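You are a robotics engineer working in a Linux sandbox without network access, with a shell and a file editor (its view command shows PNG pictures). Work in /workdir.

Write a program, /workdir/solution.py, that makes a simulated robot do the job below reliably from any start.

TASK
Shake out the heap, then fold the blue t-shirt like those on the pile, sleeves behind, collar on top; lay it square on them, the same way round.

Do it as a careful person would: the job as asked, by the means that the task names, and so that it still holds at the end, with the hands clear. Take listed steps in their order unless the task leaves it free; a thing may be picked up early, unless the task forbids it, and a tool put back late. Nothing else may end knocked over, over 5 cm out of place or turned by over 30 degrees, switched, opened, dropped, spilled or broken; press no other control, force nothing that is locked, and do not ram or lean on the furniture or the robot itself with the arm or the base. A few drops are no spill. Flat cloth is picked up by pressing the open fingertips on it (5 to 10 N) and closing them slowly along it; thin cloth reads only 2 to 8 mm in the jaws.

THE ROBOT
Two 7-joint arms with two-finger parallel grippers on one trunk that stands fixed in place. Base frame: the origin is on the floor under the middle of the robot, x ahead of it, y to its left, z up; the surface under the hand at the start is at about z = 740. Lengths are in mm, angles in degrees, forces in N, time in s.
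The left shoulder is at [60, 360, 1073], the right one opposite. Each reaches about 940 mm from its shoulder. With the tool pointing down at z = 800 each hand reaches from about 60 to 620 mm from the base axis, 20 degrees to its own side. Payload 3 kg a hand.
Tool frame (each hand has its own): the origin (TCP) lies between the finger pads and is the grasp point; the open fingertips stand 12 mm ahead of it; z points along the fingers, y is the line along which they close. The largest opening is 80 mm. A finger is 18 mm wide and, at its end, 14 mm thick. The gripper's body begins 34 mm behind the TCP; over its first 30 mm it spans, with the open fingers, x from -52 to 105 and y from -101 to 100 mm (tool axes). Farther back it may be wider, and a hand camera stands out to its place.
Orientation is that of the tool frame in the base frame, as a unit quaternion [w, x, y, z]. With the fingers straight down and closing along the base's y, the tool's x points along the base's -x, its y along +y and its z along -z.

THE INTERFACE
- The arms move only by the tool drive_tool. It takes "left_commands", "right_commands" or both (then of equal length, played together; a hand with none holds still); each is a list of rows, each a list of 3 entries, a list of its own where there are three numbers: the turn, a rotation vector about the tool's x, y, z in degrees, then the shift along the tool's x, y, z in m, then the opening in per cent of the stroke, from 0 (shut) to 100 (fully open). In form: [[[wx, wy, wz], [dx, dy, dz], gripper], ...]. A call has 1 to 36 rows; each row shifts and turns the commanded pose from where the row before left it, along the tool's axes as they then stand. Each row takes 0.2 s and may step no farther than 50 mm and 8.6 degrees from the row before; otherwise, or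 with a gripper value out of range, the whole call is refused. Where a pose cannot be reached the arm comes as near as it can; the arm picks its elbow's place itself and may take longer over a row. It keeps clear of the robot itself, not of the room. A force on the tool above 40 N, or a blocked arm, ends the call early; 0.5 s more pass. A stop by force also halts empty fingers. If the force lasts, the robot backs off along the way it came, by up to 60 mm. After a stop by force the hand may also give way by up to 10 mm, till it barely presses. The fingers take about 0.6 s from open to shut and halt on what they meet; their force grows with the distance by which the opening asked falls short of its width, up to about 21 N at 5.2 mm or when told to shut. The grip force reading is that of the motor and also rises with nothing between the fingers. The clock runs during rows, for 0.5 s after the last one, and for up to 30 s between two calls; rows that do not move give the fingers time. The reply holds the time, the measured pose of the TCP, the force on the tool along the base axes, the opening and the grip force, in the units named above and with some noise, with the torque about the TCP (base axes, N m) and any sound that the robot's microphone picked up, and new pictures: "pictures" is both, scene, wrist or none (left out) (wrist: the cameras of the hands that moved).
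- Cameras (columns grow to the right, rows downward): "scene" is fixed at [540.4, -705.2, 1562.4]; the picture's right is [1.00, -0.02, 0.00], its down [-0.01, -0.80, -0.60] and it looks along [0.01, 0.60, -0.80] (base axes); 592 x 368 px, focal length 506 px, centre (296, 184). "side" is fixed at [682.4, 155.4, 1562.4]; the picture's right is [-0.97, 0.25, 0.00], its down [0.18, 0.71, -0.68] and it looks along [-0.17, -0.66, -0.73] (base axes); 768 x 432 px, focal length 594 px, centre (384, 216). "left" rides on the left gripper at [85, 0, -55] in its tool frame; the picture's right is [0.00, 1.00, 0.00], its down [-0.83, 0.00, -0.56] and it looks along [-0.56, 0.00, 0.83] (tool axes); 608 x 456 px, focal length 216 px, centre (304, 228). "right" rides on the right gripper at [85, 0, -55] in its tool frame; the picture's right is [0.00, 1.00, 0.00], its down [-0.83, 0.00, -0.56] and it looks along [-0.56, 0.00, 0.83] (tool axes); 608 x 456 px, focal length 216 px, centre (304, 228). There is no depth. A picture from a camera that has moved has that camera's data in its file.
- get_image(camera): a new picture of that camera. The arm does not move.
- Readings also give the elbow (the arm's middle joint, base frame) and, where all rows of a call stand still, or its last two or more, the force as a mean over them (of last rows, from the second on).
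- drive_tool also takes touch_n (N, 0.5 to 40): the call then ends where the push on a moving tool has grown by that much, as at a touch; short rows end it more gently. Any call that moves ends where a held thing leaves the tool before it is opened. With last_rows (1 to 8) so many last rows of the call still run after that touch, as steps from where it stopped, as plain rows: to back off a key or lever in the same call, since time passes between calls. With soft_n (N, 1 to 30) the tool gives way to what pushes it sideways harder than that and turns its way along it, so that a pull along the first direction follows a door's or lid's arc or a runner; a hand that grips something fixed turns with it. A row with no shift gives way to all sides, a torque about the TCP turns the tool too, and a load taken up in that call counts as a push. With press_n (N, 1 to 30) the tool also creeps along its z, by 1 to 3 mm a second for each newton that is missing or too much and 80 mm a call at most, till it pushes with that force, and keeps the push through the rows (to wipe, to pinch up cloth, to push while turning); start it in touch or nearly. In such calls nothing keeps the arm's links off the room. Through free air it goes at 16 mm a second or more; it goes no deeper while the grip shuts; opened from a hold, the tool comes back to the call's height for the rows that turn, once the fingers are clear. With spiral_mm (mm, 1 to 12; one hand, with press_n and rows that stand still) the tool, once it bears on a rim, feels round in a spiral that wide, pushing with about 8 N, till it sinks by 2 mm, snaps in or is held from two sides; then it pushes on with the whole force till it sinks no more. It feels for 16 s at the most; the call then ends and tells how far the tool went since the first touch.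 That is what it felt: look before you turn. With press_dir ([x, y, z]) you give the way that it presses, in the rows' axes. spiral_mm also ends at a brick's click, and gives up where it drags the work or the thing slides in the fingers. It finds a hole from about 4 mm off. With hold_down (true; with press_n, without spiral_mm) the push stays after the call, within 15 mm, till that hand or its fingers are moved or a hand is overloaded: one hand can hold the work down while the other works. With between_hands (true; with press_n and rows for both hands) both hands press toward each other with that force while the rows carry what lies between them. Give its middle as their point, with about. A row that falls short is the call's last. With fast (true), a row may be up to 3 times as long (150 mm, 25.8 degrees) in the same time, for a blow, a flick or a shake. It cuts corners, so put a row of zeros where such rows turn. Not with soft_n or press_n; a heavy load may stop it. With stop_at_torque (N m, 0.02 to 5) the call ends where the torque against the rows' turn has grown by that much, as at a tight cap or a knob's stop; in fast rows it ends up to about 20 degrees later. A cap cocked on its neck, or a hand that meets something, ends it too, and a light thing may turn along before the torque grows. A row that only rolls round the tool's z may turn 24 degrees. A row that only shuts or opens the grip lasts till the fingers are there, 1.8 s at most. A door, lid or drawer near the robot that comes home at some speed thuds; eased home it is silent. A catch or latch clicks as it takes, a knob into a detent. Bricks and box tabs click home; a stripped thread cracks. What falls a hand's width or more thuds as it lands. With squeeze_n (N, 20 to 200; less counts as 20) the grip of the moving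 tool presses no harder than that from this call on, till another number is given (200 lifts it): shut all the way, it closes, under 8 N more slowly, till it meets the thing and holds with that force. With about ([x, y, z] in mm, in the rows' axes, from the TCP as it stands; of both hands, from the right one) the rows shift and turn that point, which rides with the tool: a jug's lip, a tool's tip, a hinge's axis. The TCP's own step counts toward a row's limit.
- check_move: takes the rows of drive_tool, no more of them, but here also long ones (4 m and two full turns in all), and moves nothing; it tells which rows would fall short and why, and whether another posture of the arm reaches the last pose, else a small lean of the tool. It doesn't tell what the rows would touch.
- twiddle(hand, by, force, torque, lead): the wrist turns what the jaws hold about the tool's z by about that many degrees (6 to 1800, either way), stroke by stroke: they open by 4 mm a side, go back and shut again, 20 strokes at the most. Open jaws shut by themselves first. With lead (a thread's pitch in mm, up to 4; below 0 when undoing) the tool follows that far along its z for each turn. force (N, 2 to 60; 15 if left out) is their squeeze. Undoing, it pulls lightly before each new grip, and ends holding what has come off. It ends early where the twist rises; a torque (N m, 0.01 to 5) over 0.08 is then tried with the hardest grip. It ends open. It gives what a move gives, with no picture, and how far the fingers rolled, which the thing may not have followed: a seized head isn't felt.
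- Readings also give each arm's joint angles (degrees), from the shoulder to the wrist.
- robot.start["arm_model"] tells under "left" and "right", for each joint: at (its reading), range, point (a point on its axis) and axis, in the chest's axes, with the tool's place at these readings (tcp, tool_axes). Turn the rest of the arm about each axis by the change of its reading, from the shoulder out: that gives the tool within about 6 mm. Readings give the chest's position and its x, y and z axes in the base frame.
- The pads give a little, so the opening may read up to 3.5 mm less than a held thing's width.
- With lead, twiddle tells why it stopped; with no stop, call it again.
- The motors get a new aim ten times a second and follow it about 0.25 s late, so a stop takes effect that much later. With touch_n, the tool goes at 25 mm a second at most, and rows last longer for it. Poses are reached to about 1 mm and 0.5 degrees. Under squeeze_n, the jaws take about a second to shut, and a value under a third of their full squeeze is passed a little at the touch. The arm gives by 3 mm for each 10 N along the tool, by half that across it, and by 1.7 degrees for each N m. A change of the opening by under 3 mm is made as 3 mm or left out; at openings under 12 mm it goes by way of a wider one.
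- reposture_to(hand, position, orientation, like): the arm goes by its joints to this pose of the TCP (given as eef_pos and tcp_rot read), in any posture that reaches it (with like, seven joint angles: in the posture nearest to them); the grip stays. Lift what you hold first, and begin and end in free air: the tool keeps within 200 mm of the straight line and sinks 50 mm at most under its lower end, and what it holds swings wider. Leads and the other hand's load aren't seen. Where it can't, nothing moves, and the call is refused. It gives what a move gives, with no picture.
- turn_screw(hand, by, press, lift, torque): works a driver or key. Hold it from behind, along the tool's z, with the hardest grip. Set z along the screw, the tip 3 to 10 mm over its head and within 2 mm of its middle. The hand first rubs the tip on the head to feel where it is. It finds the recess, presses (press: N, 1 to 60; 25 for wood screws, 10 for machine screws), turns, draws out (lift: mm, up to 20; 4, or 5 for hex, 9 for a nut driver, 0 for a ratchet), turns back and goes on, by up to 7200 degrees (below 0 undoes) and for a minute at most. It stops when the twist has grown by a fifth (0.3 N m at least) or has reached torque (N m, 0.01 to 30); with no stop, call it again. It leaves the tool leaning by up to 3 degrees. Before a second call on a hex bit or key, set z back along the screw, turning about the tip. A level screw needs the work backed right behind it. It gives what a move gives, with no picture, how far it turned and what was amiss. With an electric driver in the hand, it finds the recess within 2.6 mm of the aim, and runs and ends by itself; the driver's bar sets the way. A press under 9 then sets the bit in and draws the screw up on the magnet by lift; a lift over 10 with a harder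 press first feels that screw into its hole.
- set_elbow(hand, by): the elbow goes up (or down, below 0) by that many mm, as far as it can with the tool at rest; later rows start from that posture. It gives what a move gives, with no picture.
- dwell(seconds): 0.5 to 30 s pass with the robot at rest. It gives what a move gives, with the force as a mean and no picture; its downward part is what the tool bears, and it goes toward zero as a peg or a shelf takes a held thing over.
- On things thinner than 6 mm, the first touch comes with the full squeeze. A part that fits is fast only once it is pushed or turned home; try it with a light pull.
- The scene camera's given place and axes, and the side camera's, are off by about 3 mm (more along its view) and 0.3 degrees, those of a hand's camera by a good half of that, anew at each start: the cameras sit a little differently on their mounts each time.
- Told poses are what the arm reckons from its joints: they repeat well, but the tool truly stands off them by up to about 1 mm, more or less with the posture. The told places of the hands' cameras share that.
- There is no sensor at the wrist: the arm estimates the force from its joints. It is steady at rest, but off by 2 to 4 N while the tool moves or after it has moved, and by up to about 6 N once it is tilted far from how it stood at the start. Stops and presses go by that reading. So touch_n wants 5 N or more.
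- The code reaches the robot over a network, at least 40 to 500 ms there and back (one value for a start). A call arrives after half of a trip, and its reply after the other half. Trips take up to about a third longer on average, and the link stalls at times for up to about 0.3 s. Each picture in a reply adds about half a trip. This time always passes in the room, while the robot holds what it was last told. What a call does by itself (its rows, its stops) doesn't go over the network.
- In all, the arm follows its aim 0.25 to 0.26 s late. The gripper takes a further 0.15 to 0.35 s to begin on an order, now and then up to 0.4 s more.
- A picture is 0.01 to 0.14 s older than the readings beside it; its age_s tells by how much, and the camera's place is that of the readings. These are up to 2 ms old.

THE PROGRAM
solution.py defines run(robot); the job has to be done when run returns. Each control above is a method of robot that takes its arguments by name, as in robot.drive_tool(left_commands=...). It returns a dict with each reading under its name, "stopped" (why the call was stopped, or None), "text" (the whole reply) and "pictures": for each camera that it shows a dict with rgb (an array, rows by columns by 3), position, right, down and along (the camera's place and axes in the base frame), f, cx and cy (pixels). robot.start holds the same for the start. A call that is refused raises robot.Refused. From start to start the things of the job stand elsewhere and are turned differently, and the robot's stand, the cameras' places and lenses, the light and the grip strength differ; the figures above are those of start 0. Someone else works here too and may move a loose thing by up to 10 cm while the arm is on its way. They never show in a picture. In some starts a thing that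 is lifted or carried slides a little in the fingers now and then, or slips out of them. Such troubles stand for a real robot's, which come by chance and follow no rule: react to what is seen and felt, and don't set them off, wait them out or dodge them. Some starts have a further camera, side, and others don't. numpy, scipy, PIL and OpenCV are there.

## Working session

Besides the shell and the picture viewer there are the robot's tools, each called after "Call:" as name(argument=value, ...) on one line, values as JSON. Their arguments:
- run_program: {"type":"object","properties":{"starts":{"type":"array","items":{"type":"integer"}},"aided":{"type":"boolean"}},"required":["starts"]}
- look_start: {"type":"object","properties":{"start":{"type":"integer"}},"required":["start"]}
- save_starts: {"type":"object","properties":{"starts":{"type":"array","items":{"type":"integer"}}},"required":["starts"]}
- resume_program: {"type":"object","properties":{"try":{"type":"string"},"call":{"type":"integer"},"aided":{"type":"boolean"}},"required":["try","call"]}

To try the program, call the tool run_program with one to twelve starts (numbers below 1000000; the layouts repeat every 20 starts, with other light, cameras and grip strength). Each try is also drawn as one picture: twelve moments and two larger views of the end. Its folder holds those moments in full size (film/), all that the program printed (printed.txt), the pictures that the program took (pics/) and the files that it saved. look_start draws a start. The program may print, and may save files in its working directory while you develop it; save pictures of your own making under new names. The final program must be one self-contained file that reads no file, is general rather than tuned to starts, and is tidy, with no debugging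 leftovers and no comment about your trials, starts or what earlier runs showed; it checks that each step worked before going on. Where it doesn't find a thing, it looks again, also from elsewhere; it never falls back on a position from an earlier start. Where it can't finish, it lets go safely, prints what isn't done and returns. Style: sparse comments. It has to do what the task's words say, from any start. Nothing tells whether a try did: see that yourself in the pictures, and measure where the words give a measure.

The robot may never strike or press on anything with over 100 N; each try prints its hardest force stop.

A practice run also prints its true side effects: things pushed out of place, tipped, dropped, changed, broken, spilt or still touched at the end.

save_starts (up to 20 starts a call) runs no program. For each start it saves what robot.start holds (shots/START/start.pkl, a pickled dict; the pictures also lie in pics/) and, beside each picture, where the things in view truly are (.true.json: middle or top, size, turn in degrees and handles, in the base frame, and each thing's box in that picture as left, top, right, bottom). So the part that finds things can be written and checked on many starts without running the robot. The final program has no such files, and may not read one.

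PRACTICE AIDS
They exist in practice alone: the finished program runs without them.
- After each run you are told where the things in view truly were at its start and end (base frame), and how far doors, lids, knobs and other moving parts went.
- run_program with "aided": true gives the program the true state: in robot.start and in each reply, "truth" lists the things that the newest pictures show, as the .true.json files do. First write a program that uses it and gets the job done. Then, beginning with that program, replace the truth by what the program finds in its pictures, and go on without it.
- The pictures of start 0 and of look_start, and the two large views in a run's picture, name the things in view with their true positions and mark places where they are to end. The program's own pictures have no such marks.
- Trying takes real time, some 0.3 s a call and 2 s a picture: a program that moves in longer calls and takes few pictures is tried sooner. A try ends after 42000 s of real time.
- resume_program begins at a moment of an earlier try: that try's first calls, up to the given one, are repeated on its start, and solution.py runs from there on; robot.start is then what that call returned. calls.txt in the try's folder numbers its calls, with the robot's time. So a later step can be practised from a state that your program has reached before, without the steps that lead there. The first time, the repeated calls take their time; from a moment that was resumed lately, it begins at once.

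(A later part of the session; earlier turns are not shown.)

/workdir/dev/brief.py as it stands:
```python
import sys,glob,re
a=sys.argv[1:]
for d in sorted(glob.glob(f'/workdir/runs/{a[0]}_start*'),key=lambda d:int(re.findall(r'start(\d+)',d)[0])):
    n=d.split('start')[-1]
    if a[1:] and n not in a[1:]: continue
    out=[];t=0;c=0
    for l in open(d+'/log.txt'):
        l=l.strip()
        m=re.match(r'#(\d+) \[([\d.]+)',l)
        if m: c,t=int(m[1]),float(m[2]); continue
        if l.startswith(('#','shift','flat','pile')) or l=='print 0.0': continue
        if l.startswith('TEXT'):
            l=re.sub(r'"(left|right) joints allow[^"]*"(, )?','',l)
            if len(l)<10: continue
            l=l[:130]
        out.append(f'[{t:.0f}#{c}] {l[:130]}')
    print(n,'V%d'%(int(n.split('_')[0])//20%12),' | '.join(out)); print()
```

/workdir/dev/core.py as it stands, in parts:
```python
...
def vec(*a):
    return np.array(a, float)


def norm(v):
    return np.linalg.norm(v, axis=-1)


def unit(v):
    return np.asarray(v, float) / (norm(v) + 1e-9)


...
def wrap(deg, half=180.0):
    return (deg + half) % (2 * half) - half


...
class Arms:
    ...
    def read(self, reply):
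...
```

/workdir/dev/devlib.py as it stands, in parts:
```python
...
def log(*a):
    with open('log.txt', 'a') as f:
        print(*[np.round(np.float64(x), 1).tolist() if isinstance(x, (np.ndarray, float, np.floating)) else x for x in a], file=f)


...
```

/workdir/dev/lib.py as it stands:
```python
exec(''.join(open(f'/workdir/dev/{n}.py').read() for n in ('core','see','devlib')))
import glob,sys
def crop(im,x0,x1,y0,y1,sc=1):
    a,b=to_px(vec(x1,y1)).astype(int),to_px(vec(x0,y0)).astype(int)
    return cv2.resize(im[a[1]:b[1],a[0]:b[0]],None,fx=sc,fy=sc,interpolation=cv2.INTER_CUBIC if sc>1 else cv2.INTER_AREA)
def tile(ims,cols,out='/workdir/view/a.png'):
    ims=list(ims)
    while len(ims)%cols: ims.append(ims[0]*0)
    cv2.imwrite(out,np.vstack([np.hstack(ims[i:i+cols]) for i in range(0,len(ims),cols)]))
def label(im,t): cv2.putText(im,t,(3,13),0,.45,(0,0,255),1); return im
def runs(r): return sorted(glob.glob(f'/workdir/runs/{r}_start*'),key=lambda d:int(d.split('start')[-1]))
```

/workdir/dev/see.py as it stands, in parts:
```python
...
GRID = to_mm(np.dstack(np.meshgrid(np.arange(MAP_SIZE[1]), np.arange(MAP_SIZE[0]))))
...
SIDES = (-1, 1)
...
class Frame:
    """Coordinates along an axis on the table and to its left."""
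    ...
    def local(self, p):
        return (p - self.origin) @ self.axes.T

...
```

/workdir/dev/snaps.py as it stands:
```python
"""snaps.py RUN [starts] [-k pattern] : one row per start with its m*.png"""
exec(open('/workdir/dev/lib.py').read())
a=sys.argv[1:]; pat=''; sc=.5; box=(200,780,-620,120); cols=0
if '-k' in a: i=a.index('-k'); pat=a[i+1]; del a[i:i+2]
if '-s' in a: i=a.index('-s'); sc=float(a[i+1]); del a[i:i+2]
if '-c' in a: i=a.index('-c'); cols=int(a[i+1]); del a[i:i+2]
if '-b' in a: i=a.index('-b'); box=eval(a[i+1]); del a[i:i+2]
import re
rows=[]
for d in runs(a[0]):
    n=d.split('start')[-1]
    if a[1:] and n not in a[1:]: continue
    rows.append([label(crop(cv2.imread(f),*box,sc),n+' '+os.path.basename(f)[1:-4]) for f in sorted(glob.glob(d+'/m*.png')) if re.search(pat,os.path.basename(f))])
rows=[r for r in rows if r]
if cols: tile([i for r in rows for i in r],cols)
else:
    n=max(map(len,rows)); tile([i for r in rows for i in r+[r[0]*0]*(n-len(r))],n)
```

```bash
cd /workdir; python3 dev/brief.py 013 | sed -E 's/\[[0-9]+#[0-9]+\] (sleeve|neck)[^|]*\| //g; s/ (False|True) [0-9]//g'; python3 dev/t_hem.py 013; python3 dev/snaps.py 013 -k 'end' -s 1.7 -c 5 -b '(440,770,-40,320)'
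```

```text
482 V0 [4#2] layout 79.5 | [65#20] layout 4.7 | [100#30] layout 11.9 | [237#73] box [497.9, -210.9] -1.8 [436.5, 173.2] 3.7 | [260#80] TEXT ['stopped in row 19 (left hand): the force on the tool passed its limit at 41 N (the readings are from after the stop); the c | [260#80] MISHAP Mishap the move was stopped: stopped in row 19 (left hand): the force on the tool passed its limit at 41 N (the readings ar | [304#95] layout 70.5 | [315#100] TEXT ['stopped in row 1 (right hand): the force on the tool passed its limit at 56 N (the readings are from after the stop); the c | [315#100] MISHAP Missed the move was stopped: stopped in row 1 (right hand): the force on the tool passed its limit at 56 N (the readings ar | [325#104] layout 69.8 | [385#122] layout 12.8 | [436#140] layout 14.9 | [470#153] TIME UP

509 V1 [4#2] layout 72.6 | [62#20] layout 12.1 | [89#28] print 1592.0 | [240#75] box [493.5, -180.8] 3.5 [439.9, 168.9] 15.0 | [271#84] box [438.2, -188.9] 6.1 [253.7, 179.8] 5.7 | [283#89] MISHAP Missed the jaws caught too little cloth | [291#91] box [427.1, -190.3] 4.5 [244.5, 181.4] 5.3 | [327#102] end [[1.2, -8.3], [15.1, 14.5]] [34.5, 14.1] 83.5 286 [-37.0, 1.9] | [327#102] MISHAP Mishap the shirt does not lie square on the pile | [370#116] layout 62.1 | [403#125] MISHAP Mishap the shirt did not fall open | [414#129] layout 53.9 | [474#147] TIME UP

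535 V2 [4#2] layout 71.6 | [59#20] layout 16.9 | [88#30] layout 16.8 | [116#40] layout 7.7 | [242#83] box [497.3, -194.9] 0.3 [442.1, 177.8] 4.0 | [262#90] TEXT ['stopped in row 19 (left hand): the force on the tool passed its limit at 55 N (the readings are from after the stop); the c | [262#90] MISHAP Mishap the move was stopped: stopped in row 19 (left hand): the force on the tool passed its limit at 55 N (the readings ar | [307#104] layout 79.1 | [362#122] layout 15.3 | [415#141] layout 5.9 | [473#161] TIME UP

541 V3 [5#2] layout 73.6 | [66#21] layout 12.8 | [99#31] layout 8.0 | [126#39] print 1524.0 | [275#86] box [490.1, -203.9] 3.4 [438.7, 161.3] 9.3 | [302#95] box [448.6, -209.7] 7.0 [232.8, 167.5] 2.4 | [336#106] end [[-3.1, 13.9], [-1.1, -0.3]] [21.1, 15.7] 85.0 408 [-42.6, 23.7]

568 V4 [5#2] layout 71.7 | [64#21] layout 5.4 | [220#64] box [486.7, -237.7] 3.2 [443.0, 173.3] 3.3 | [256#73] box [562.8, -56.0] 67.9 [325.0, 185.6] 42.0 | [256#73] MISHAP Mishap the folds are not neat | [300#86] layout 75.8 | [360#104] layout 15.1 | [397#114] layout 10.4 | [437#125] layout 9.8 | [473#134] TIME UP

597 V5 [5#2] layout 82.9 | [71#20] layout 8.5 | [225#61] box [493.1, -202.5] 0.1 [438.0, 167.2] 5.6 | [258#70] box [457.1, -204.5] 2.9 [234.7, 168.3] 4.0 | [274#76] MISHAP Missed the jaws caught too little cloth | [283#78] box [445.4, -207.0] 4.8 [226.6, 168.2] 4.8 | [322#90] end [[-18.6, 13.1], [7.1, 1.3]] [9.1, 8.9] 88.2 486 [-57.4, 30.5]

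605 V6 [4#2] layout 73.4 | [60#21] layout 11.2 | [90#30] layout 7.7 | [116#38] print 1504.0 | [263#84] box [493.5, -223.9] 3.9 [437.9, 159.0] 3.4 | [284#91] TEXT ['stopped in row 18 (left hand): the force on the tool passed its limit at 59 N (the readings are from after the stop); the c | [284#91] MISHAP Mishap the move was stopped: stopped in row 18 (left hand): the force on the tool passed its limit at 59 N (the readings ar | [331#105] layout 77.2 | [392#123] layout 13.9 | [426#133] layout 5.6 | [470#147] TIME UP

626 V7 [4#2] layout 82.1 | [63#21] layout 8.6 | [189#64] box [498.5, -199.0] 0.5 [442.0, 160.7] 4.2 | [219#74] box [450.4, -204.1] 4.7 [249.5, 163.9] 8.3 | [232#80] MISHAP Missed the jaws caught too little cloth | [240#82] box [437.0, -201.6] 0.8 [247.4, 162.5] 3.0 | [272#93] end [[4.3, 2.9], [8.7, 10.8]] [17.8, 6.3] 86.2 512 [-42.5, 10.7]

643 V8 [4#2] layout 80.1 | [61#20] layout 4.6 | [90#30] layout 7.5 | [219#73] box [498.6, -183.5] 5.9 [449.8, 164.0] 9.9 | [246#82] box [465.0, -181.5] 4.8 [222.4, 174.6] 7.6 | [275#93] end [[-14.0, -6.7], [3.6, 5.2]] [15.5, 3.5] 87.4 505 [-56.0, 14.1]

671 V9 [4#2] layout 74.4 | [53#19] layout 5.1 | [78#27] print 1488.0 | [217#73] box [493.9, -236.5] 2.6 [441.4, 168.4] 12.4 | [242#82] box [443.1, -244.2] 5.7 [240.6, 172.7] 4.9 | [253#87] MISHAP Missed the jaws caught too little cloth | [262#89] box [439.9, -243.1] 3.4 [230.0, 174.9] 5.8 | [292#100] end [[-11.2, 15.4], [0.9, 13.6]] [22.3, 15.9] 84.0 179 [-46.4, 26.7] | [292#100] MISHAP Mishap the shirt does not lie square on the pile | [330#113] layout 51.1 | [391#133] layout 10.9 | [429#145] layout 24.6 | [472#160] TIME UP

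693 V10 [4#2] layout 78.6 | [64#20] layout 4.1 | [94#30] layout 11.3 | [226#72] box [491.9, -229.3] 0.9 [429.1, 173.8] 5.1 | [245#79] TEXT ['stopped in row 18 (left hand): the force on the tool passed its limit at 50 N (the readings are from after the stop); the c | [245#79] MISHAP Mishap the move was stopped: stopped in row 18 (left hand): the force on the tool passed its limit at 50 N (the readings ar | [291#93] layout 77.5 | [351#112] layout 24.0 | [408#131] layout 7.8 | [434#139] print 1108.0 | [473#149] TIME UP

704 V11 [4#2] layout 71.6 | [60#20] layout 6.9 | [98#33] TEXT ['stopped in row 5 (left hand): the held thing left the tool; the commanded pose is now the measured one', [[46.4, 34.9, 14.0 | [98#33] MISHAP Mishap the move was stopped: stopped in row 5 (left hand): the held thing left the tool; the commanded pose is now the meas | [118#39] layout 51.4 | [171#57] layout 11.4 | [201#67] layout 11.0 | [335#108] box [499.0, -214.8] 1.2 [432.9, 150.1] 5.3 | [359#117] box [465.1, -214.9] 6.5 [225.4, 152.8] 3.4 | [390#128] end [[-17.5, 16.4], [-2.4, -2.2]] [10.9, 14.4] 85.9 480 [-54.4, 11.5]

482 V0 sleeve 1 -18/26 -134/18 | sleeve - -31/5 -4/10 | box -31/5 -4/10 | nec -26/191 -21/223 | fla -6/48 -40/48 | fla -8/47 -39/41 | fla -296/2 -239/3 | fla 155/13 -60/2
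509 V1 sleeve 1 -12/17 -154/2 | sleeve - -20/8 -20/14 | box -20/8 -20/15 | nec -23/198 -25/206 | box -13/24 -12/19 | box -2/17 -12/19 | pile d=46 | end  d=73 top 830 | fla -9/11 -24/5 | fla -369/14 -290/2
535 V2 sleeve 1 -12/22 -144/16 | sleeve - -24/12 -4/14 | box -24/13 -4/15 | nec -21/221 -16/227 | fla 1/51 -39/33 | fla 49/6 156/8 | fla 69/2 -248/4 | fla 152/20 -149/26
541 V3 sleeve 1 -9/14 -167/1 | sleeve - -11/11 -14/23 | box -11/11 -15/23 | nec -14/220 -14/226 | box -6/25 -12/9 | pile d=37 | end  d=60 top 829
568 V4 sleeve 1 -5/11 -146/20 | sleeve - -10/10 6/16 | box -10/10 6/17 | nec -6/215 -5/229 | box 253/3 232/2 | fla 84/24 13/20 | fla -118/12 -307/7 | fla 101/2 -185/18 | fla 151/14 -142/15
597 V5 sleeve 1 -28/15 -134/13 | sleeve - -31/15 11/15 | box -31/15 10/14 | nec -30/210 5/228 | box -24/22 1/6 | box -27/21 -7/4 | pile d=9 | end  d=20 top 825
605 V6 sleeve 1 8/23 -164/2 | sleeve - 2/19 -6/24 | box -2/18 -4/24 | nec 8/203 -13/237 | fla 79/2 -4/33 | fla 151/5 -17/16 | fla 72/2 -249/7 | fla 145/17 -154/27
626 V7 sleeve 1 -37/10 -151/13 | sleeve - -48/6 -9/28 | box -48/7 -5/27 | nec -20/168 -8/219 | box -22/49 -11/17 | box -8/44 -4/19 | pile d=49 | end  d=65 top 827
643 V8 sleeve 1 -8/10 -158/23 | sleeve - -26/9 -21/27 | box -27/9 -24/28 | nec -24/223 -38/232 | box -9/18 -45/16 | pile d=52 | end  d=60 top 832
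671 V9 sleeve 1 -28/19 -166/6 | sleeve - -33/16 -13/30 | box -34/16 -16/29 | nec -36/204 -18/203 | box -38/20 -14/20 | box -31/19 -12/16 | pile d=53 | end  d=81 top 831 | fla 30/2 -14/2 | fla -301/10 -20/2 | fla -178/27 117/20
693 V10 sleeve 1 -11/26 -148/14 | sleeve - -19/9 21/18 | box -19/9 21/18 | nec -14/217 23/200 | fla 113/38 5/20 | fla 52/6 -188/37 | fla -263/6 53/11
704 V11 sleeve 1 -41/15 -137/16 | sleeve - -39/7 41/29 | box -40/7 41/28 | nec -41/206 28/226 | box -37/34 33/11 | pile d=29 | end  d=22 top 826
```

View /workdir/view/a.png

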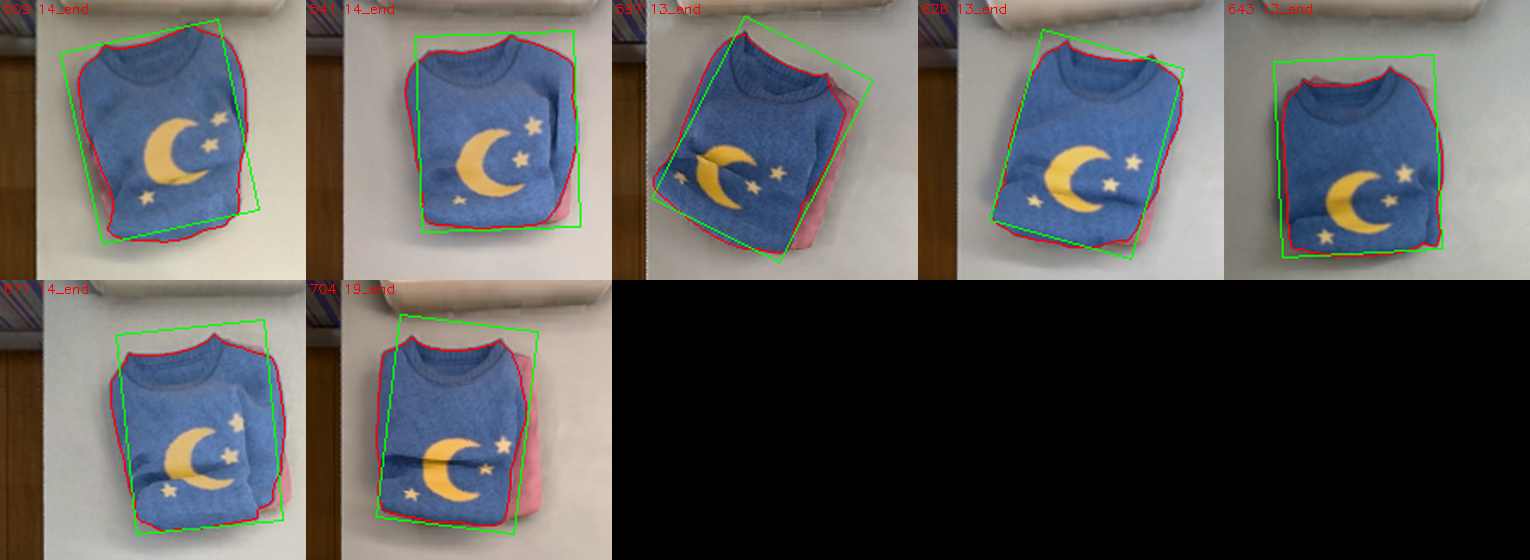

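```bash
cd /workdir && for s in 482 535 605 693; do grep -E '^pile ' runs/013_start$s/log.txt | head -1; grep -m1 'stopped in row 1[89]' runs/013_start$s/log.txt | cut -c1-190; done; grep -A6 '^neck' runs/013_start568/log.txt | grep -v truth | cut -c1-200|head -4; grep -B1 'too little' runs/013_*/log.txt | grep -o 'start[0-9]*\|gap [0-9.]*' | tr '\n' ' '; python3 dev/snaps.py 013 509 541 597 626 643 671 704 -k 'strip|half' -s 1.3 -c 7 -b '(270,740,-380,-70)'
```

```text
pile [587.0, 102.7] 8.0 [229.7, 188.5] basket [758.0, -71.0] lane -211.7
  #80 [259.9 real 2039] n=19 l [568, 90, 800, -92, 3, -15] err [10, -2, 22] gap 3.5 j3 30 F [-3, -2, 11] | r [558, -16, 784, 88, 0, 18] err [4, -1, 6] gap 3.5 j3 -31 F [2, 2, 7]  stopped in 
pile [626.8, 171.4] -21.1 [229.8, 189.4] basket [764.0, -3.0] lane -190.0
  #90 [261.8 real 2039] n=19 l [565, 103, 800, -91, 2, -16] err [9, -8, 22] gap 4.5 j3 26 F [-4, -2, 6] | r [560, 5, 783, 91, 0, 18] err [3, 0, 5] gap 4.5 j3 9 F [0, 2, 1]  stopped in row 19
pile [600.6, 90.8] 9.8 [230.0, 191.0] basket [770.0, -91.0] lane -227.8
  #91 [284.1 real 2228] n=18 l [496, 68, 800, -86, 2, -15] err [5, -2, 22] gap 5.0 j3 24 F [-4, -2, 6] | r [502, -36, 785, 94, -9, 15] err [4, -1, 7] gap 4.5 j3 26 F [-2, 2, 0]  stopped in r
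pile [624.9, 124.3] -23.1 [228.4, 186.6] basket [794.0, -93.0] lane -218.0
  #79 [244.9 real 1842] n=18 l [537, 74, 800, -90, 6, -16] err [2, -9, 22] gap 4.3 j3 25 F [-6, 0, 13] | r [538, -22, 779, 91, 0, 18] err [1, 1, 1] gap 3.3 j3 -23 F [1, -2, 0]  stopped in ro
neck -35.5 252.0 -221.5
  #71 [242.8 real 1888] n=18 l [498, 68, 778, -86, 9, -15] err [-1, 0, 0] gap 4.7 j3 18 F [0, -1, 1] | r [504, -39, 777, 94, -9, 15] err [0, -1, -1] gap 4.2 j3 20 F [0, 1, 0]  
  #72 [251.9 real 2017] n=15 l [462, 67, 888, -86, 6, -15] err [-1, 0, 0] gap 49.9 j3 35 F [1, -1, 0] | r [468, -40, 887, 93, -6, 15] err [0, 1, 0] gap 50.2 j3 26 F [1, -1, -1]  
  #73 [255.8 real 2020] n=15 l [606, 160, 1080, 0, 0, 0] err [1, 0, 0] gap 49.9 j3 22 F [1, -1, -1] | r [400, -300, 1181, 0, 0, 0] err [0, 0, 1] gap 50.2 j3 16 F [-2, 0, -2]  
start509 start509 start597 start597 start626 start626 start671 start671 
```

View /workdir/view/a.png

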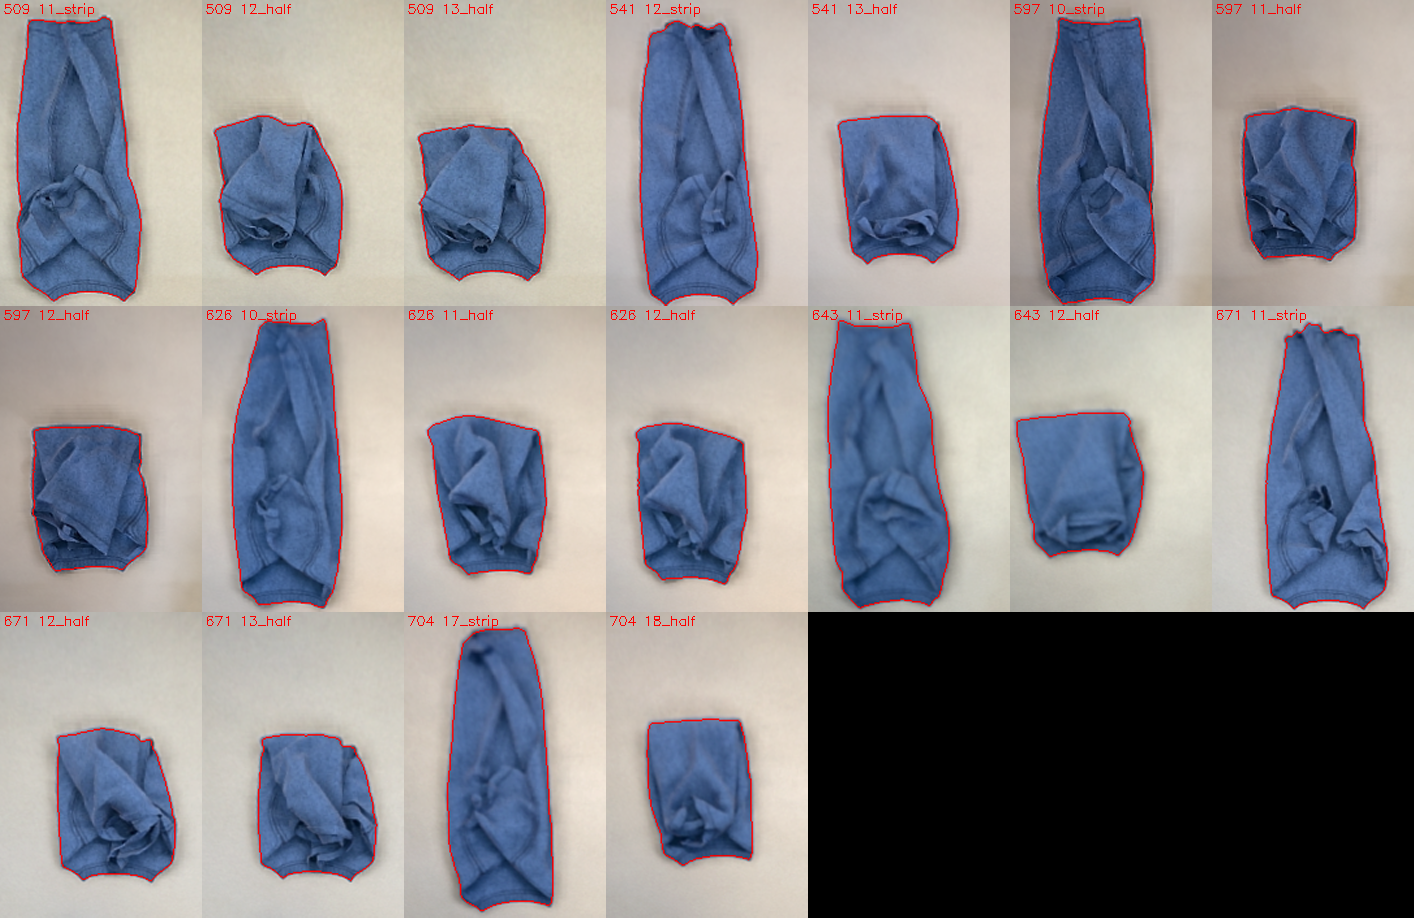

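```bash
cd /workdir && grep -h '^sleeve' runs/013_start{482,509,535,541,568,605,643,671,693}/log.txt | paste - - | head -12; python3 - <<'E'
exec(open('/workdir/dev/lib.py').read())
ims=[]
for n in (482,509,535,541,568,605,643,671,693):
    fs=sorted(glob.glob(f'/workdir/runs/013_start{n}/m*.png'))
    i=[k for k,f in enumerate(fs) if 'strip' in f][0]
    ims+=[label(crop(cv2.imread(f),260,730,-470,10,1.0),str(n)) for f in (fs[i-3],fs[i-1],fs[i])]
tile(ims,6)
E
```

```text
sleeve 1 -57.4 211.3 5.3 90.3	sleeve -1 -58.5 -177.7 22.2 82.3
sleeve 1 -41.4 180.3 0.0 90.6	sleeve -1 -48.6 -200.5 10.7 82.6
sleeve 1 -64.4 213.3 4.4 90.7	sleeve -1 -48.5 -182.6 19.7 84.2
sleeve 1 -68.6 170.1 26.0 90.1	sleeve -1 -83.9 -157.7 0.0 91.6
sleeve 1 -59.1 189.7 16.2 90.0	sleeve -1 -70.9 -179.3 21.3 83.9
sleeve 1 -78.1 187.7 0.0 91.5	sleeve -1 -87.4 -158.9 0.0 97.3
sleeve 1 -55.3 210.2 5.9 90.4	sleeve -1 -54.0 -189.8 16.1 86.6
sleeve 1 -51.1 169.2 0.0 90.8	sleeve -1 -77.2 -149.0 0.0 89.6
sleeve 1 -48.9 201.8 10.1 89.3	sleeve -1 -56.8 -179.2 21.4 94.3
```

View /workdir/view/a.png

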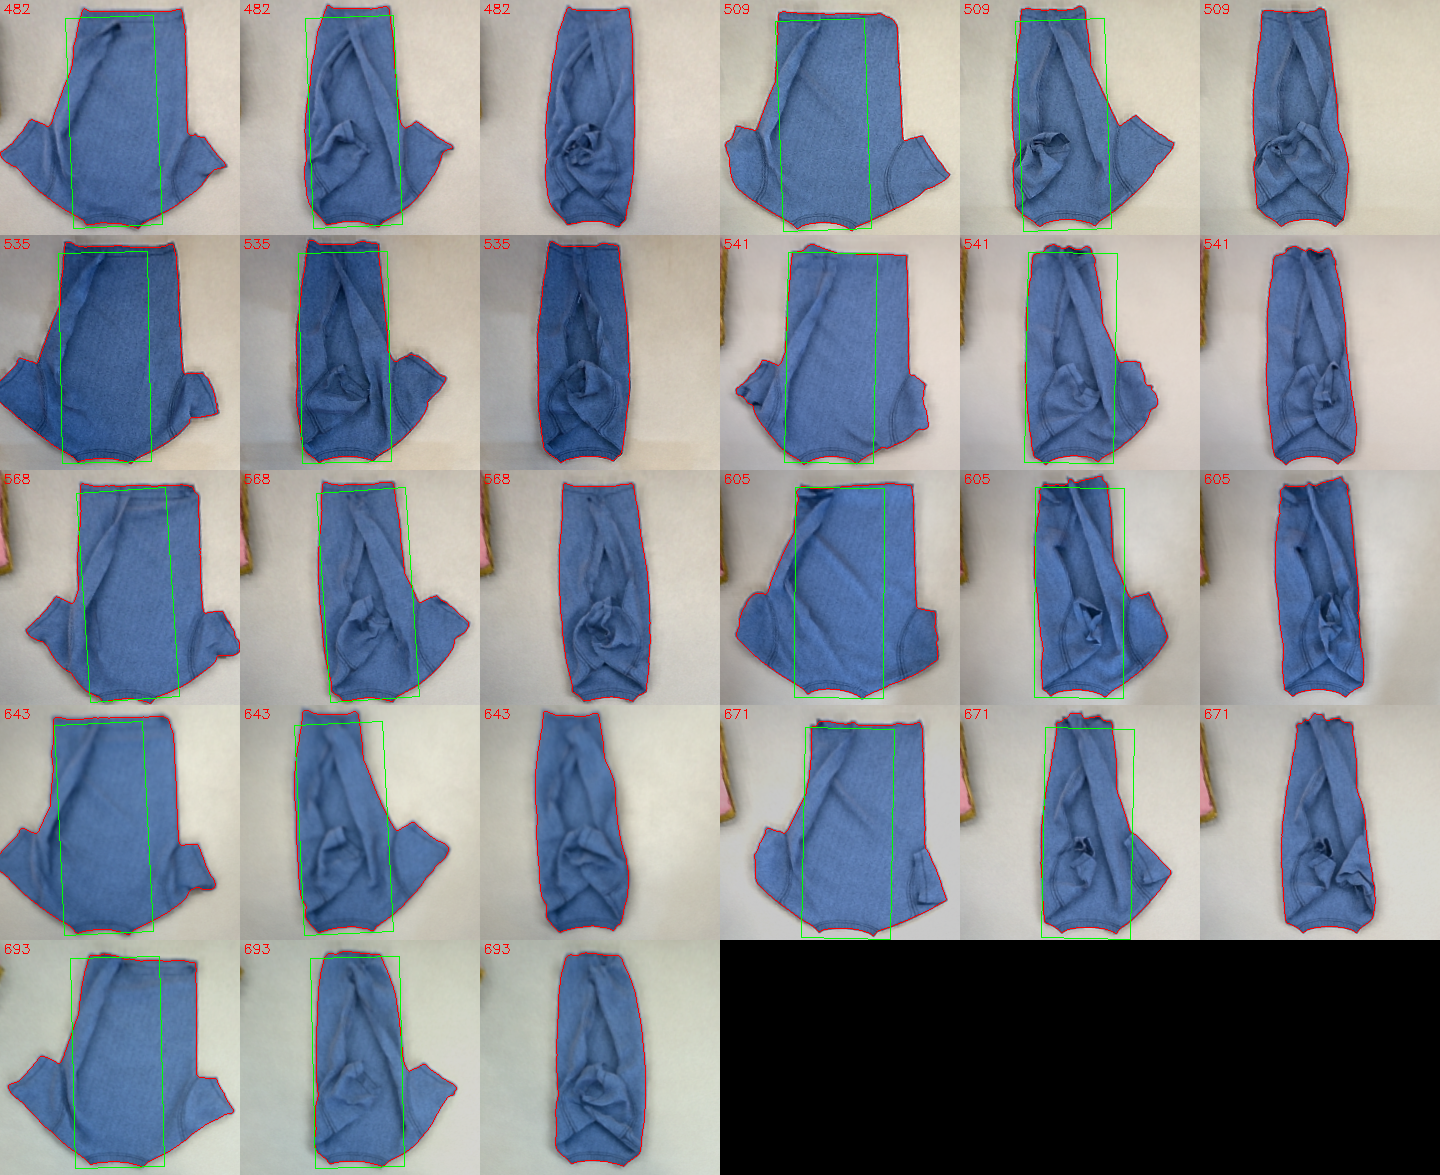

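```bash
cd /workdir && cat > dev/t_sleeve.py <<'E'
exec(open('/workdir/dev/lib.py').read())
import re
def col(im,c): return GRID[(im==c).all(-1)]
for d in [d for r in sys.argv[1:] for d in runs(r)]:
    fs=sorted(glob.glob(d+'/m*.png')); i=[k for k,f in enumerate(fs) if 'strip' in f]
    if not i: continue
    i=i[0]; ims=[cv2.imread(f) for f in fs[i-4:i+1]]
    g=col(ims[0],(0,255,0)); (c,sz,a)=cv2.minAreaRect(g.astype('f4')); a=wrap(a+(90 if sz[0]<sz[1] else 0),90); F=Frame(vec(*c),a)
    E=[F.local(col(im,(0,0,255))) for im in ims]
    S=[[float(x) for x in l.split()[1:]] for l in open(d+'/log.txt') if l.startswith('sleeve')][:2]
    out=[]
    for k,(s,u,v,slack,half) in enumerate(S):
        tip=lambda e:(s*e[e[:,0]<0,1]).max()
        w=lambda e,u:(s*e[abs(e[:,0]-u)<6,1]).max()
        out.append(f"tip {tip(E[2*k]):.0f}>{tip(E[2*k+1]):.0f} v {s*v:.0f} sl {slack:.0f} vf {2*half-slack-s*v:.0f} h {half:.0f} got "+' '.join(f'{w(E[4],u):.0f}' for u in (-160,-90,0,100,190)))
    print(d[-3:],' | '.join(out))
E
python3 dev/t_sleeve.py 011 013
```

```text
249 tip 206>202 v 185 sl 0 vf -9 h 88 got 74 80 86 89 84 | tip 205>225 v 207 sl 7 vf -32 h 91 got 84 88 82 68 56
272 tip 224>222 v 204 sl 9 vf -35 h 89 got 87 99 104 97 80 | tip 214>202 v 185 sl 19 vf -39 h 82 got 65 73 72 69 58
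293 tip 222>230 v 214 sl 4 vf -40 h 89 got 83 87 88 85 82 | tip 229>212 v 194 sl 14 vf -29 h 90 got 79 89 92 90 85
314 tip 236>220 v 202 sl 10 vf -36 h 88 got 81 90 97 100 95 | tip 226>217 v 199 sl 12 vf -48 h 82 got 72 74 79 74 55
338 tip 215>223 v 205 sl 8 vf -37 h 88 got 82 89 90 83 73 | tip 229>215 v 198 sl 12 vf -37 h 87 got 78 85 86 86 75
357 tip 238>228 v 211 sl 6 vf -40 h 88 got 89 97 102 109 100 | tip 223>211 v 194 sl 0 vf -33 h 80 got 71 77 78 65 46
370 tip 240>229 v 211 sl 5 vf -41 h 88 got 84 90 93 90 78 | tip 228>211 v 194 sl 14 vf -43 h 82 got 71 81 81 78 68
395 tip 229>231 v 214 sl 4 vf -44 h 87 got 101 105 102 101 99 | tip 225>217 v 199 sl 11 vf -49 h 81 got 60 68 72 73 60
407 tip 228>223 v 204 sl 9 vf -38 h 88 got 81 86 89 91 82 | tip 211>194 v 178 sl 22 vf -28 h 86 got 80 83 85 86 88
436 tip 232>224 v 206 sl 8 vf -38 h 88 got 87 99 102 107 104 | tip 225>217 v 201 sl 11 vf -49 h 81 got 58 66 70 68 54
444 tip 228>232 v 214 sl 4 vf -41 h 89 got 89 88 83 86 63 | tip 220>218 v 201 sl 11 vf -33 h 89 got 88 88 87 86 81
462 tip 239>237 v 219 sl 1 vf -44 h 88 got 110 109 107 101 89 | tip 229>206 v 188 sl 17 vf -43 h 81 got 48 57 65 71 81
482 tip 225>229 v 211 sl 5 vf -36 h 90 got 95 100 96 80 60 | tip 220>196 v 178 sl 22 vf -35 h 82 got 65 76 82 82 84
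509 tip 219>197 v 180 sl 0 vf 1 h 91 got 99 103 100 93 80 | tip 249>219 v 200 sl 11 vf -46 h 83 got 79 87 70 63 56
535 tip 243>230 v 213 sl 4 vf -36 h 91 got 88 95 93 87 73 | tip 225>200 v 183 sl 20 vf -34 h 84 got 76 85 87 83 75
541 tip 196>188 v 170 sl 26 vf -16 h 90 got 76 85 87 89 79 | tip 198>175 v 158 sl 0 vf 26 h 92 got 92 87 75 63 45
568 tip 212>207 v 190 sl 16 vf -26 h 90 got 88 95 97 91 79 | tip 216>197 v 179 sl 21 vf -33 h 84 got 71 80 83 76 68
597 tip 222>202 v 185 sl 18 vf -22 h 91 got 74 82 82 70 58 | tip 232>198 v 181 sl 20 vf -8 h 97 got 92 90 90 82 76
605 tip 209>205 v 188 sl 0 vf -5 h 92 got 73 75 84 89 80 | tip 197>177 v 159 sl 0 vf 36 h 97 got 90 83 78 67 58
626 tip 226>214 v 196 sl 0 vf -18 h 89 got 82 92 94 86 62 | tip 210>198 v 181 sl 21 vf -31 h 85 got 66 74 72 62 54
643 tip 221>228 v 210 sl 6 vf -35 h 90 got 83 94 95 93 78 | tip 218>207 v 190 sl 16 vf -33 h 87 got 76 85 69 64 46
671 tip 203>186 v 169 sl 0 vf 12 h 91 got 84 89 93 83 69 | tip 199>167 v 149 sl 0 vf 30 h 90 got 94 91 77 55 47
693 tip 197>219 v 202 sl 10 vf -33 h 89 got 88 86 82 76 66 | tip 230>197 v 179 sl 21 vf -12 h 94 got 84 94 94 86 62
704 tip 226>208 v 190 sl 16 vf -27 h 90 got 75 89 88 75 62 | tip 223>196 v 179 sl 22 vf -30 h 85 got 69 69 66 64 50
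```

```bash
cd /workdir && python3 - <<'E'
exec(open('/workdir/dev/lib.py').read())
ims=[]
for n in ('011_start249','013_start509','013_start541','013_start605','013_start671'):
    fs=sorted(glob.glob(f'/workdir/runs/{n}/m*.png'))
    i=[k for k,f in enumerate(fs) if 'crosswise' in f][0]
    ims+=[label(crop(cv2.imread(f),200,800,-620,120,.75),n[-3:]+os.path.basename(f)[3:-4]) for f in (fs[1],fs[2],fs[i-1],fs[i],fs[i+1])]
tile(ims,5)
E
```

```text
(no output)
```

View /workdir/view/a.png

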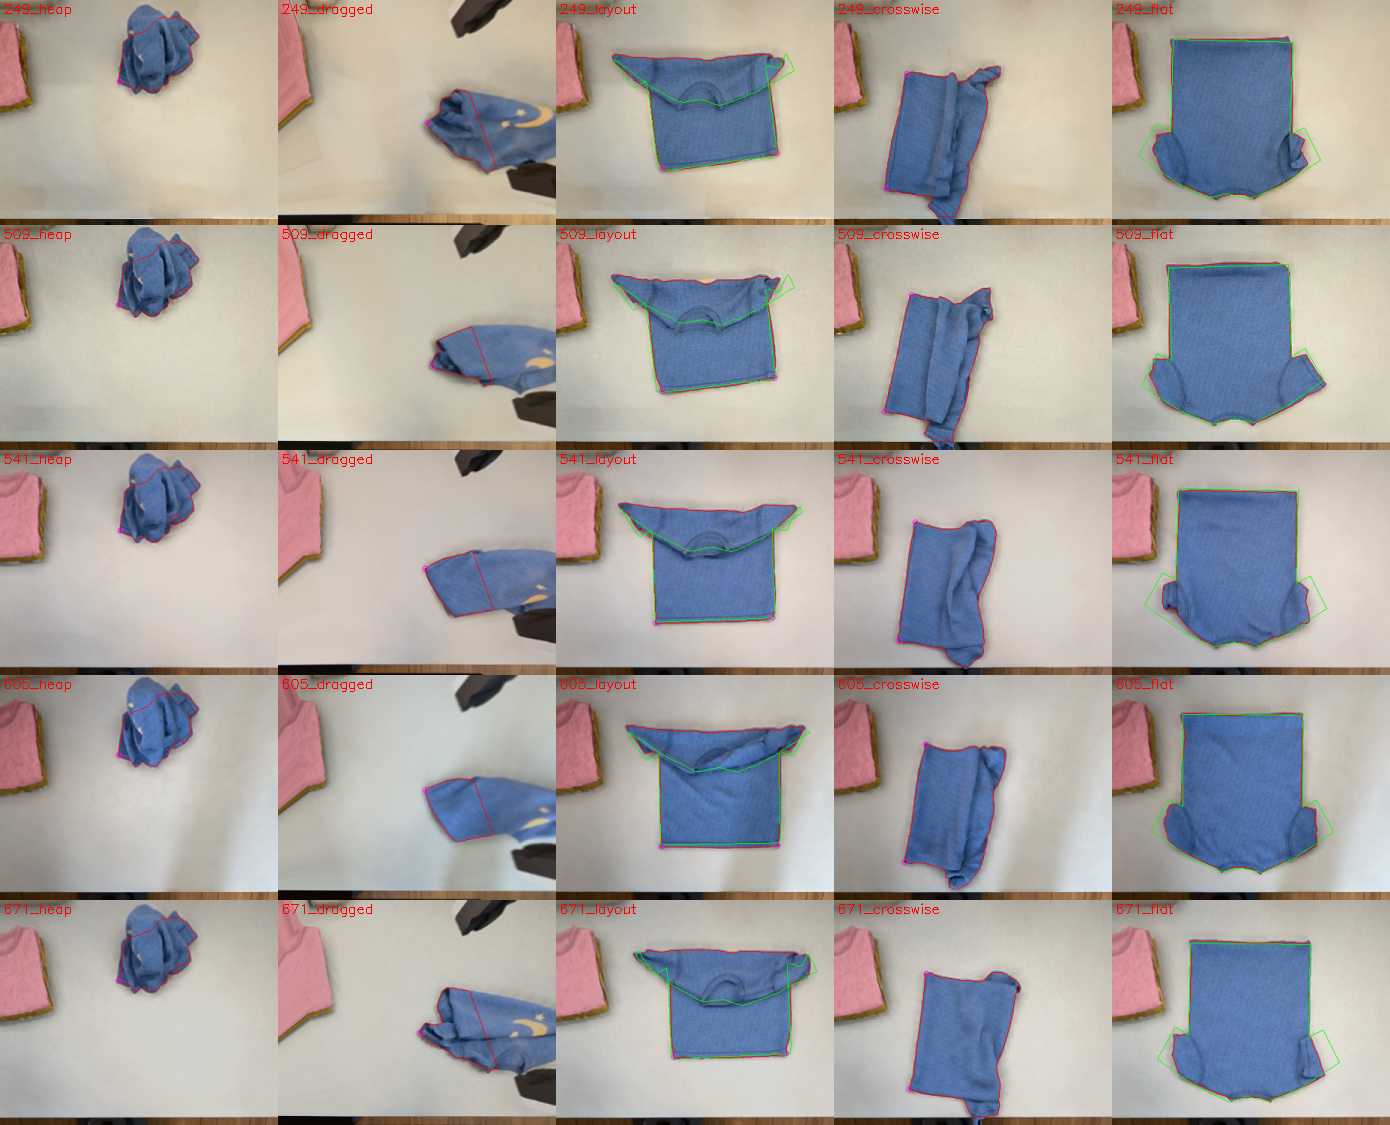

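```bash
cd /workdir && for d in runs/011_start* runs/013_start{509,541,597,626,643,671,704}; do echo "${d: -3} $(grep -m1 -E '^pile \[' $d/log.txt | cut -d' ' -f2-6) || $(grep 'pile again' $d/log.txt | cut -c11-)"; done; cat dev/t_pile.py | head -30
```

```text
249 [617.2, 134.9] 12.3 [226.8, 187.9] ||  [1.6, -1.3] 0.1 [226.9, 186.5]
272 [592.7, 180.6] -2.9 [230.5, 190.2] ||  [0.9, -2.3] -0.1 [229.7, 187.7]
293 [625.8, 122.8] -22.9 [231.1, 189.9] ||  [0.8, 3.1] 6.7 [239.6, 177.5]
314 [624.3, 114.8] -8.1 [231.8, 188.8] ||  [2.8, 1.6] 0.0 [230.6, 188.9]
338 [622.5, 101.0] 4.2 [230.6, 188.9] ||  [2.8, -0.3] -0.3 [229.5, 186.4]
357 [599.6, 136.5] -16.2 [230.8, 188.1] || 
370 [611.1, 167.0] 10.0 [228.7, 187.8] ||  [0.2, 3.3] -1.4 [225.7, 182.9]
395 [627.0, 168.9] -21.3 [228.8, 186.5] ||  None None None
407 [589.0, 182.3] 5.8 [228.6, 187.4] ||  [-0.1, 2.1] -0.2 [228.4, 185.8]
436 [596.4, 105.6] 30.9 [227.3, 188.1] ||  [-1.4, 4.0] -1.9 [227.3, 182.8]
444 [600.0, 129.3] 6.0 [230.6, 189.5] ||  [0.0, -1.1] -0.8 [229.1, 185.7]
462 [587.3, 104.4] 8.0 [228.6, 188.2] ||  [3.5, -0.9] -0.1 [228.4, 186.8]
509 [615.8, 133.0] 12.3 [229.4, 189.2] ||  [3.0, 1.3] -0.7 [230.8, 187.4]
541 [615.8, 95.2] 2.3 [229.0, 188.1] ||  [5.1, -0.4] -4.2 [233.4, 178.5]
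597 [599.6, 136.3] -16.1 [229.8, 189.5] ||  [4.5, 9.1] -10.9 [241.7, 167.4]
626 [597.9, 115.9] -8.8 [228.3, 186.7] ||  [1.6, 6.2] -6.5 [232.4, 173.4]
643 [587.3, 163.4] 2.4 [229.5, 188.8] ||  [2.4, 2.6] -1.2 [228.7, 186.2]
671 [597.6, 75.3] 13.3 [228.3, 189.7] ||  [1.7, 9.9] -7.6 [235.8, 173.1]
704 [595.7, 131.8] 5.7 [227.2, 187.4] ||  [6.3, 10.6] -12.4 [239.8, 163.2]
exec(open('/workdir/dev/lib.py').read())
import re
def log(*a): pass
for r in sys.argv[1:]:
  for d in runs(r):
    t=[x for x in json.load(open('/workdir/shots/%d/pics/000_left.true.json'%(int(d.split('start')[-1])%20)))['things'] if 'pink' in x['name']][0]
    out=[]
    for f in sorted(glob.glob(d+'/pics/*left.png')):
        p=load_pic(f)
        if abs(p['position'][2]-1135)>5 or abs(p['down'][1])>.05: continue
        b=find_pile(p)
        out.append('-' if not b else '%.0f,%.0f,%.0f°,%.0fx%.0f'%(*(b.origin-t['centre'][:2]),wrap(b.angle-t['yaw']-90),*b.size))
    print(d[-3:],*out[:5])
```

```bash
cd /workdir && cat > dev/t_neck.py <<'E'
exec(open('/workdir/dev/lib.py').read())
def col(im,c): return GRID[(im==c).all(-1)]
for d in [d for r in sys.argv[1:] for d in runs(r)]:
    fs=sorted(glob.glob(d+'/m*.png')); i=[k for k,f in enumerate(fs) if 'strip' in f]
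    if not i: continue
    i=i[0]; ims=[cv2.imread(f) for f in fs[i-4:i+1]]
    g=col(ims[0],(0,255,0)); (c,sz,a)=cv2.minAreaRect(g.astype('f4')); a=wrap(a+(90 if sz[0]<sz[1] else 0),90); F=Frame(vec(*c),a)
    out=[]
    for im in ims:
        e=F.local(col(im,(0,0,255))); n=[]
        for s in SIDES:
            p=e[norm(e-(-210,s*54))<38]; r=p@unit(vec(-1,s*.1)); n.append(p[r>r.max()-2].mean(0))
        out.append(f'{(n[0][1]+n[1][1])/2:.0f}({n[1][1]-n[0][1]:.0f})')
    T=[eval(l.strip()[9:]) for l in open(d+'/log.txt').read().split('\nbox')[0].split('\n') if 'truth' in l]
    print(d[-3:],*out,'true %.0f'%F.local(vec(*T[-1][1][:2]))[1],end=' | ')
E
python3 dev/t_neck.py 011 013
```

```text
249 -16(104) -12(108) -13(105) -14(107) -15(105) true -15 | 272 5(87) 13(98) 14(98) 11(101) 13(102) true 13 | 293 7(96) 13(99) 15(100) 11(103) 9(100) true 7 | 314 4(95) 5(98) 4(97) 1(104) -5(102) true -6 | 338 9(99) 9(97) 3(89) 5(98) 2(104) true 4 | 357 -4(96) -1(102) 1(103) -5(107) 1(104) true -1 | 370 2(99) 7(100) 8(102) 6(105) 4(104) true 4 | 395 2(95) 11(100) 12(101) 9(106) 20(102) true 19 | 407 2(89) 4(93) 5(96) 5(94) 4(94) true 2 | 436 1(96) 5(101) 5(102) 4(105) 12(104) true 11 | 444 1(97) 9(105) 10(105) 11(106) 10(104) true 11 | 462 -4(83) -1(85) -3(80) -4(84) 12(79) true 23 | 482 5(86) 8(97) 11(102) 10(100) 9(99) true 9 | 509 1(105) 5(109) 5(111) -0(112) -3(111) true -5 | 535 -1(97) 4(106) 6(103) 3(108) 0(105) true -1 | 541 -3(106) -3(107) -6(107) -6(106) -6(106) true 0 | 568 14(89) 12(85) 12(84) 12(91) 11(93) true 13 | 597 -4(88) -1(97) -4(91) -6(94) -5(101) true -6 | 605 2(104) 6(111) 4(107) 1(110) -1(107) true 1 | 626 -2(87) 3(90) 5(95) 3(90) 1(89) true 2 | 643 6(95) 12(103) 11(103) 6(107) 5(108) true 6 | 671 -9(105) -0(109) -1(108) -6(110) -7(108) true -8 | 693 2(101)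 7(102) 6(103) 6(104) 4(104) true 3 | 704 -2(98) -1(99) -1(101) -4(103) -9(103) true -11 | 
```

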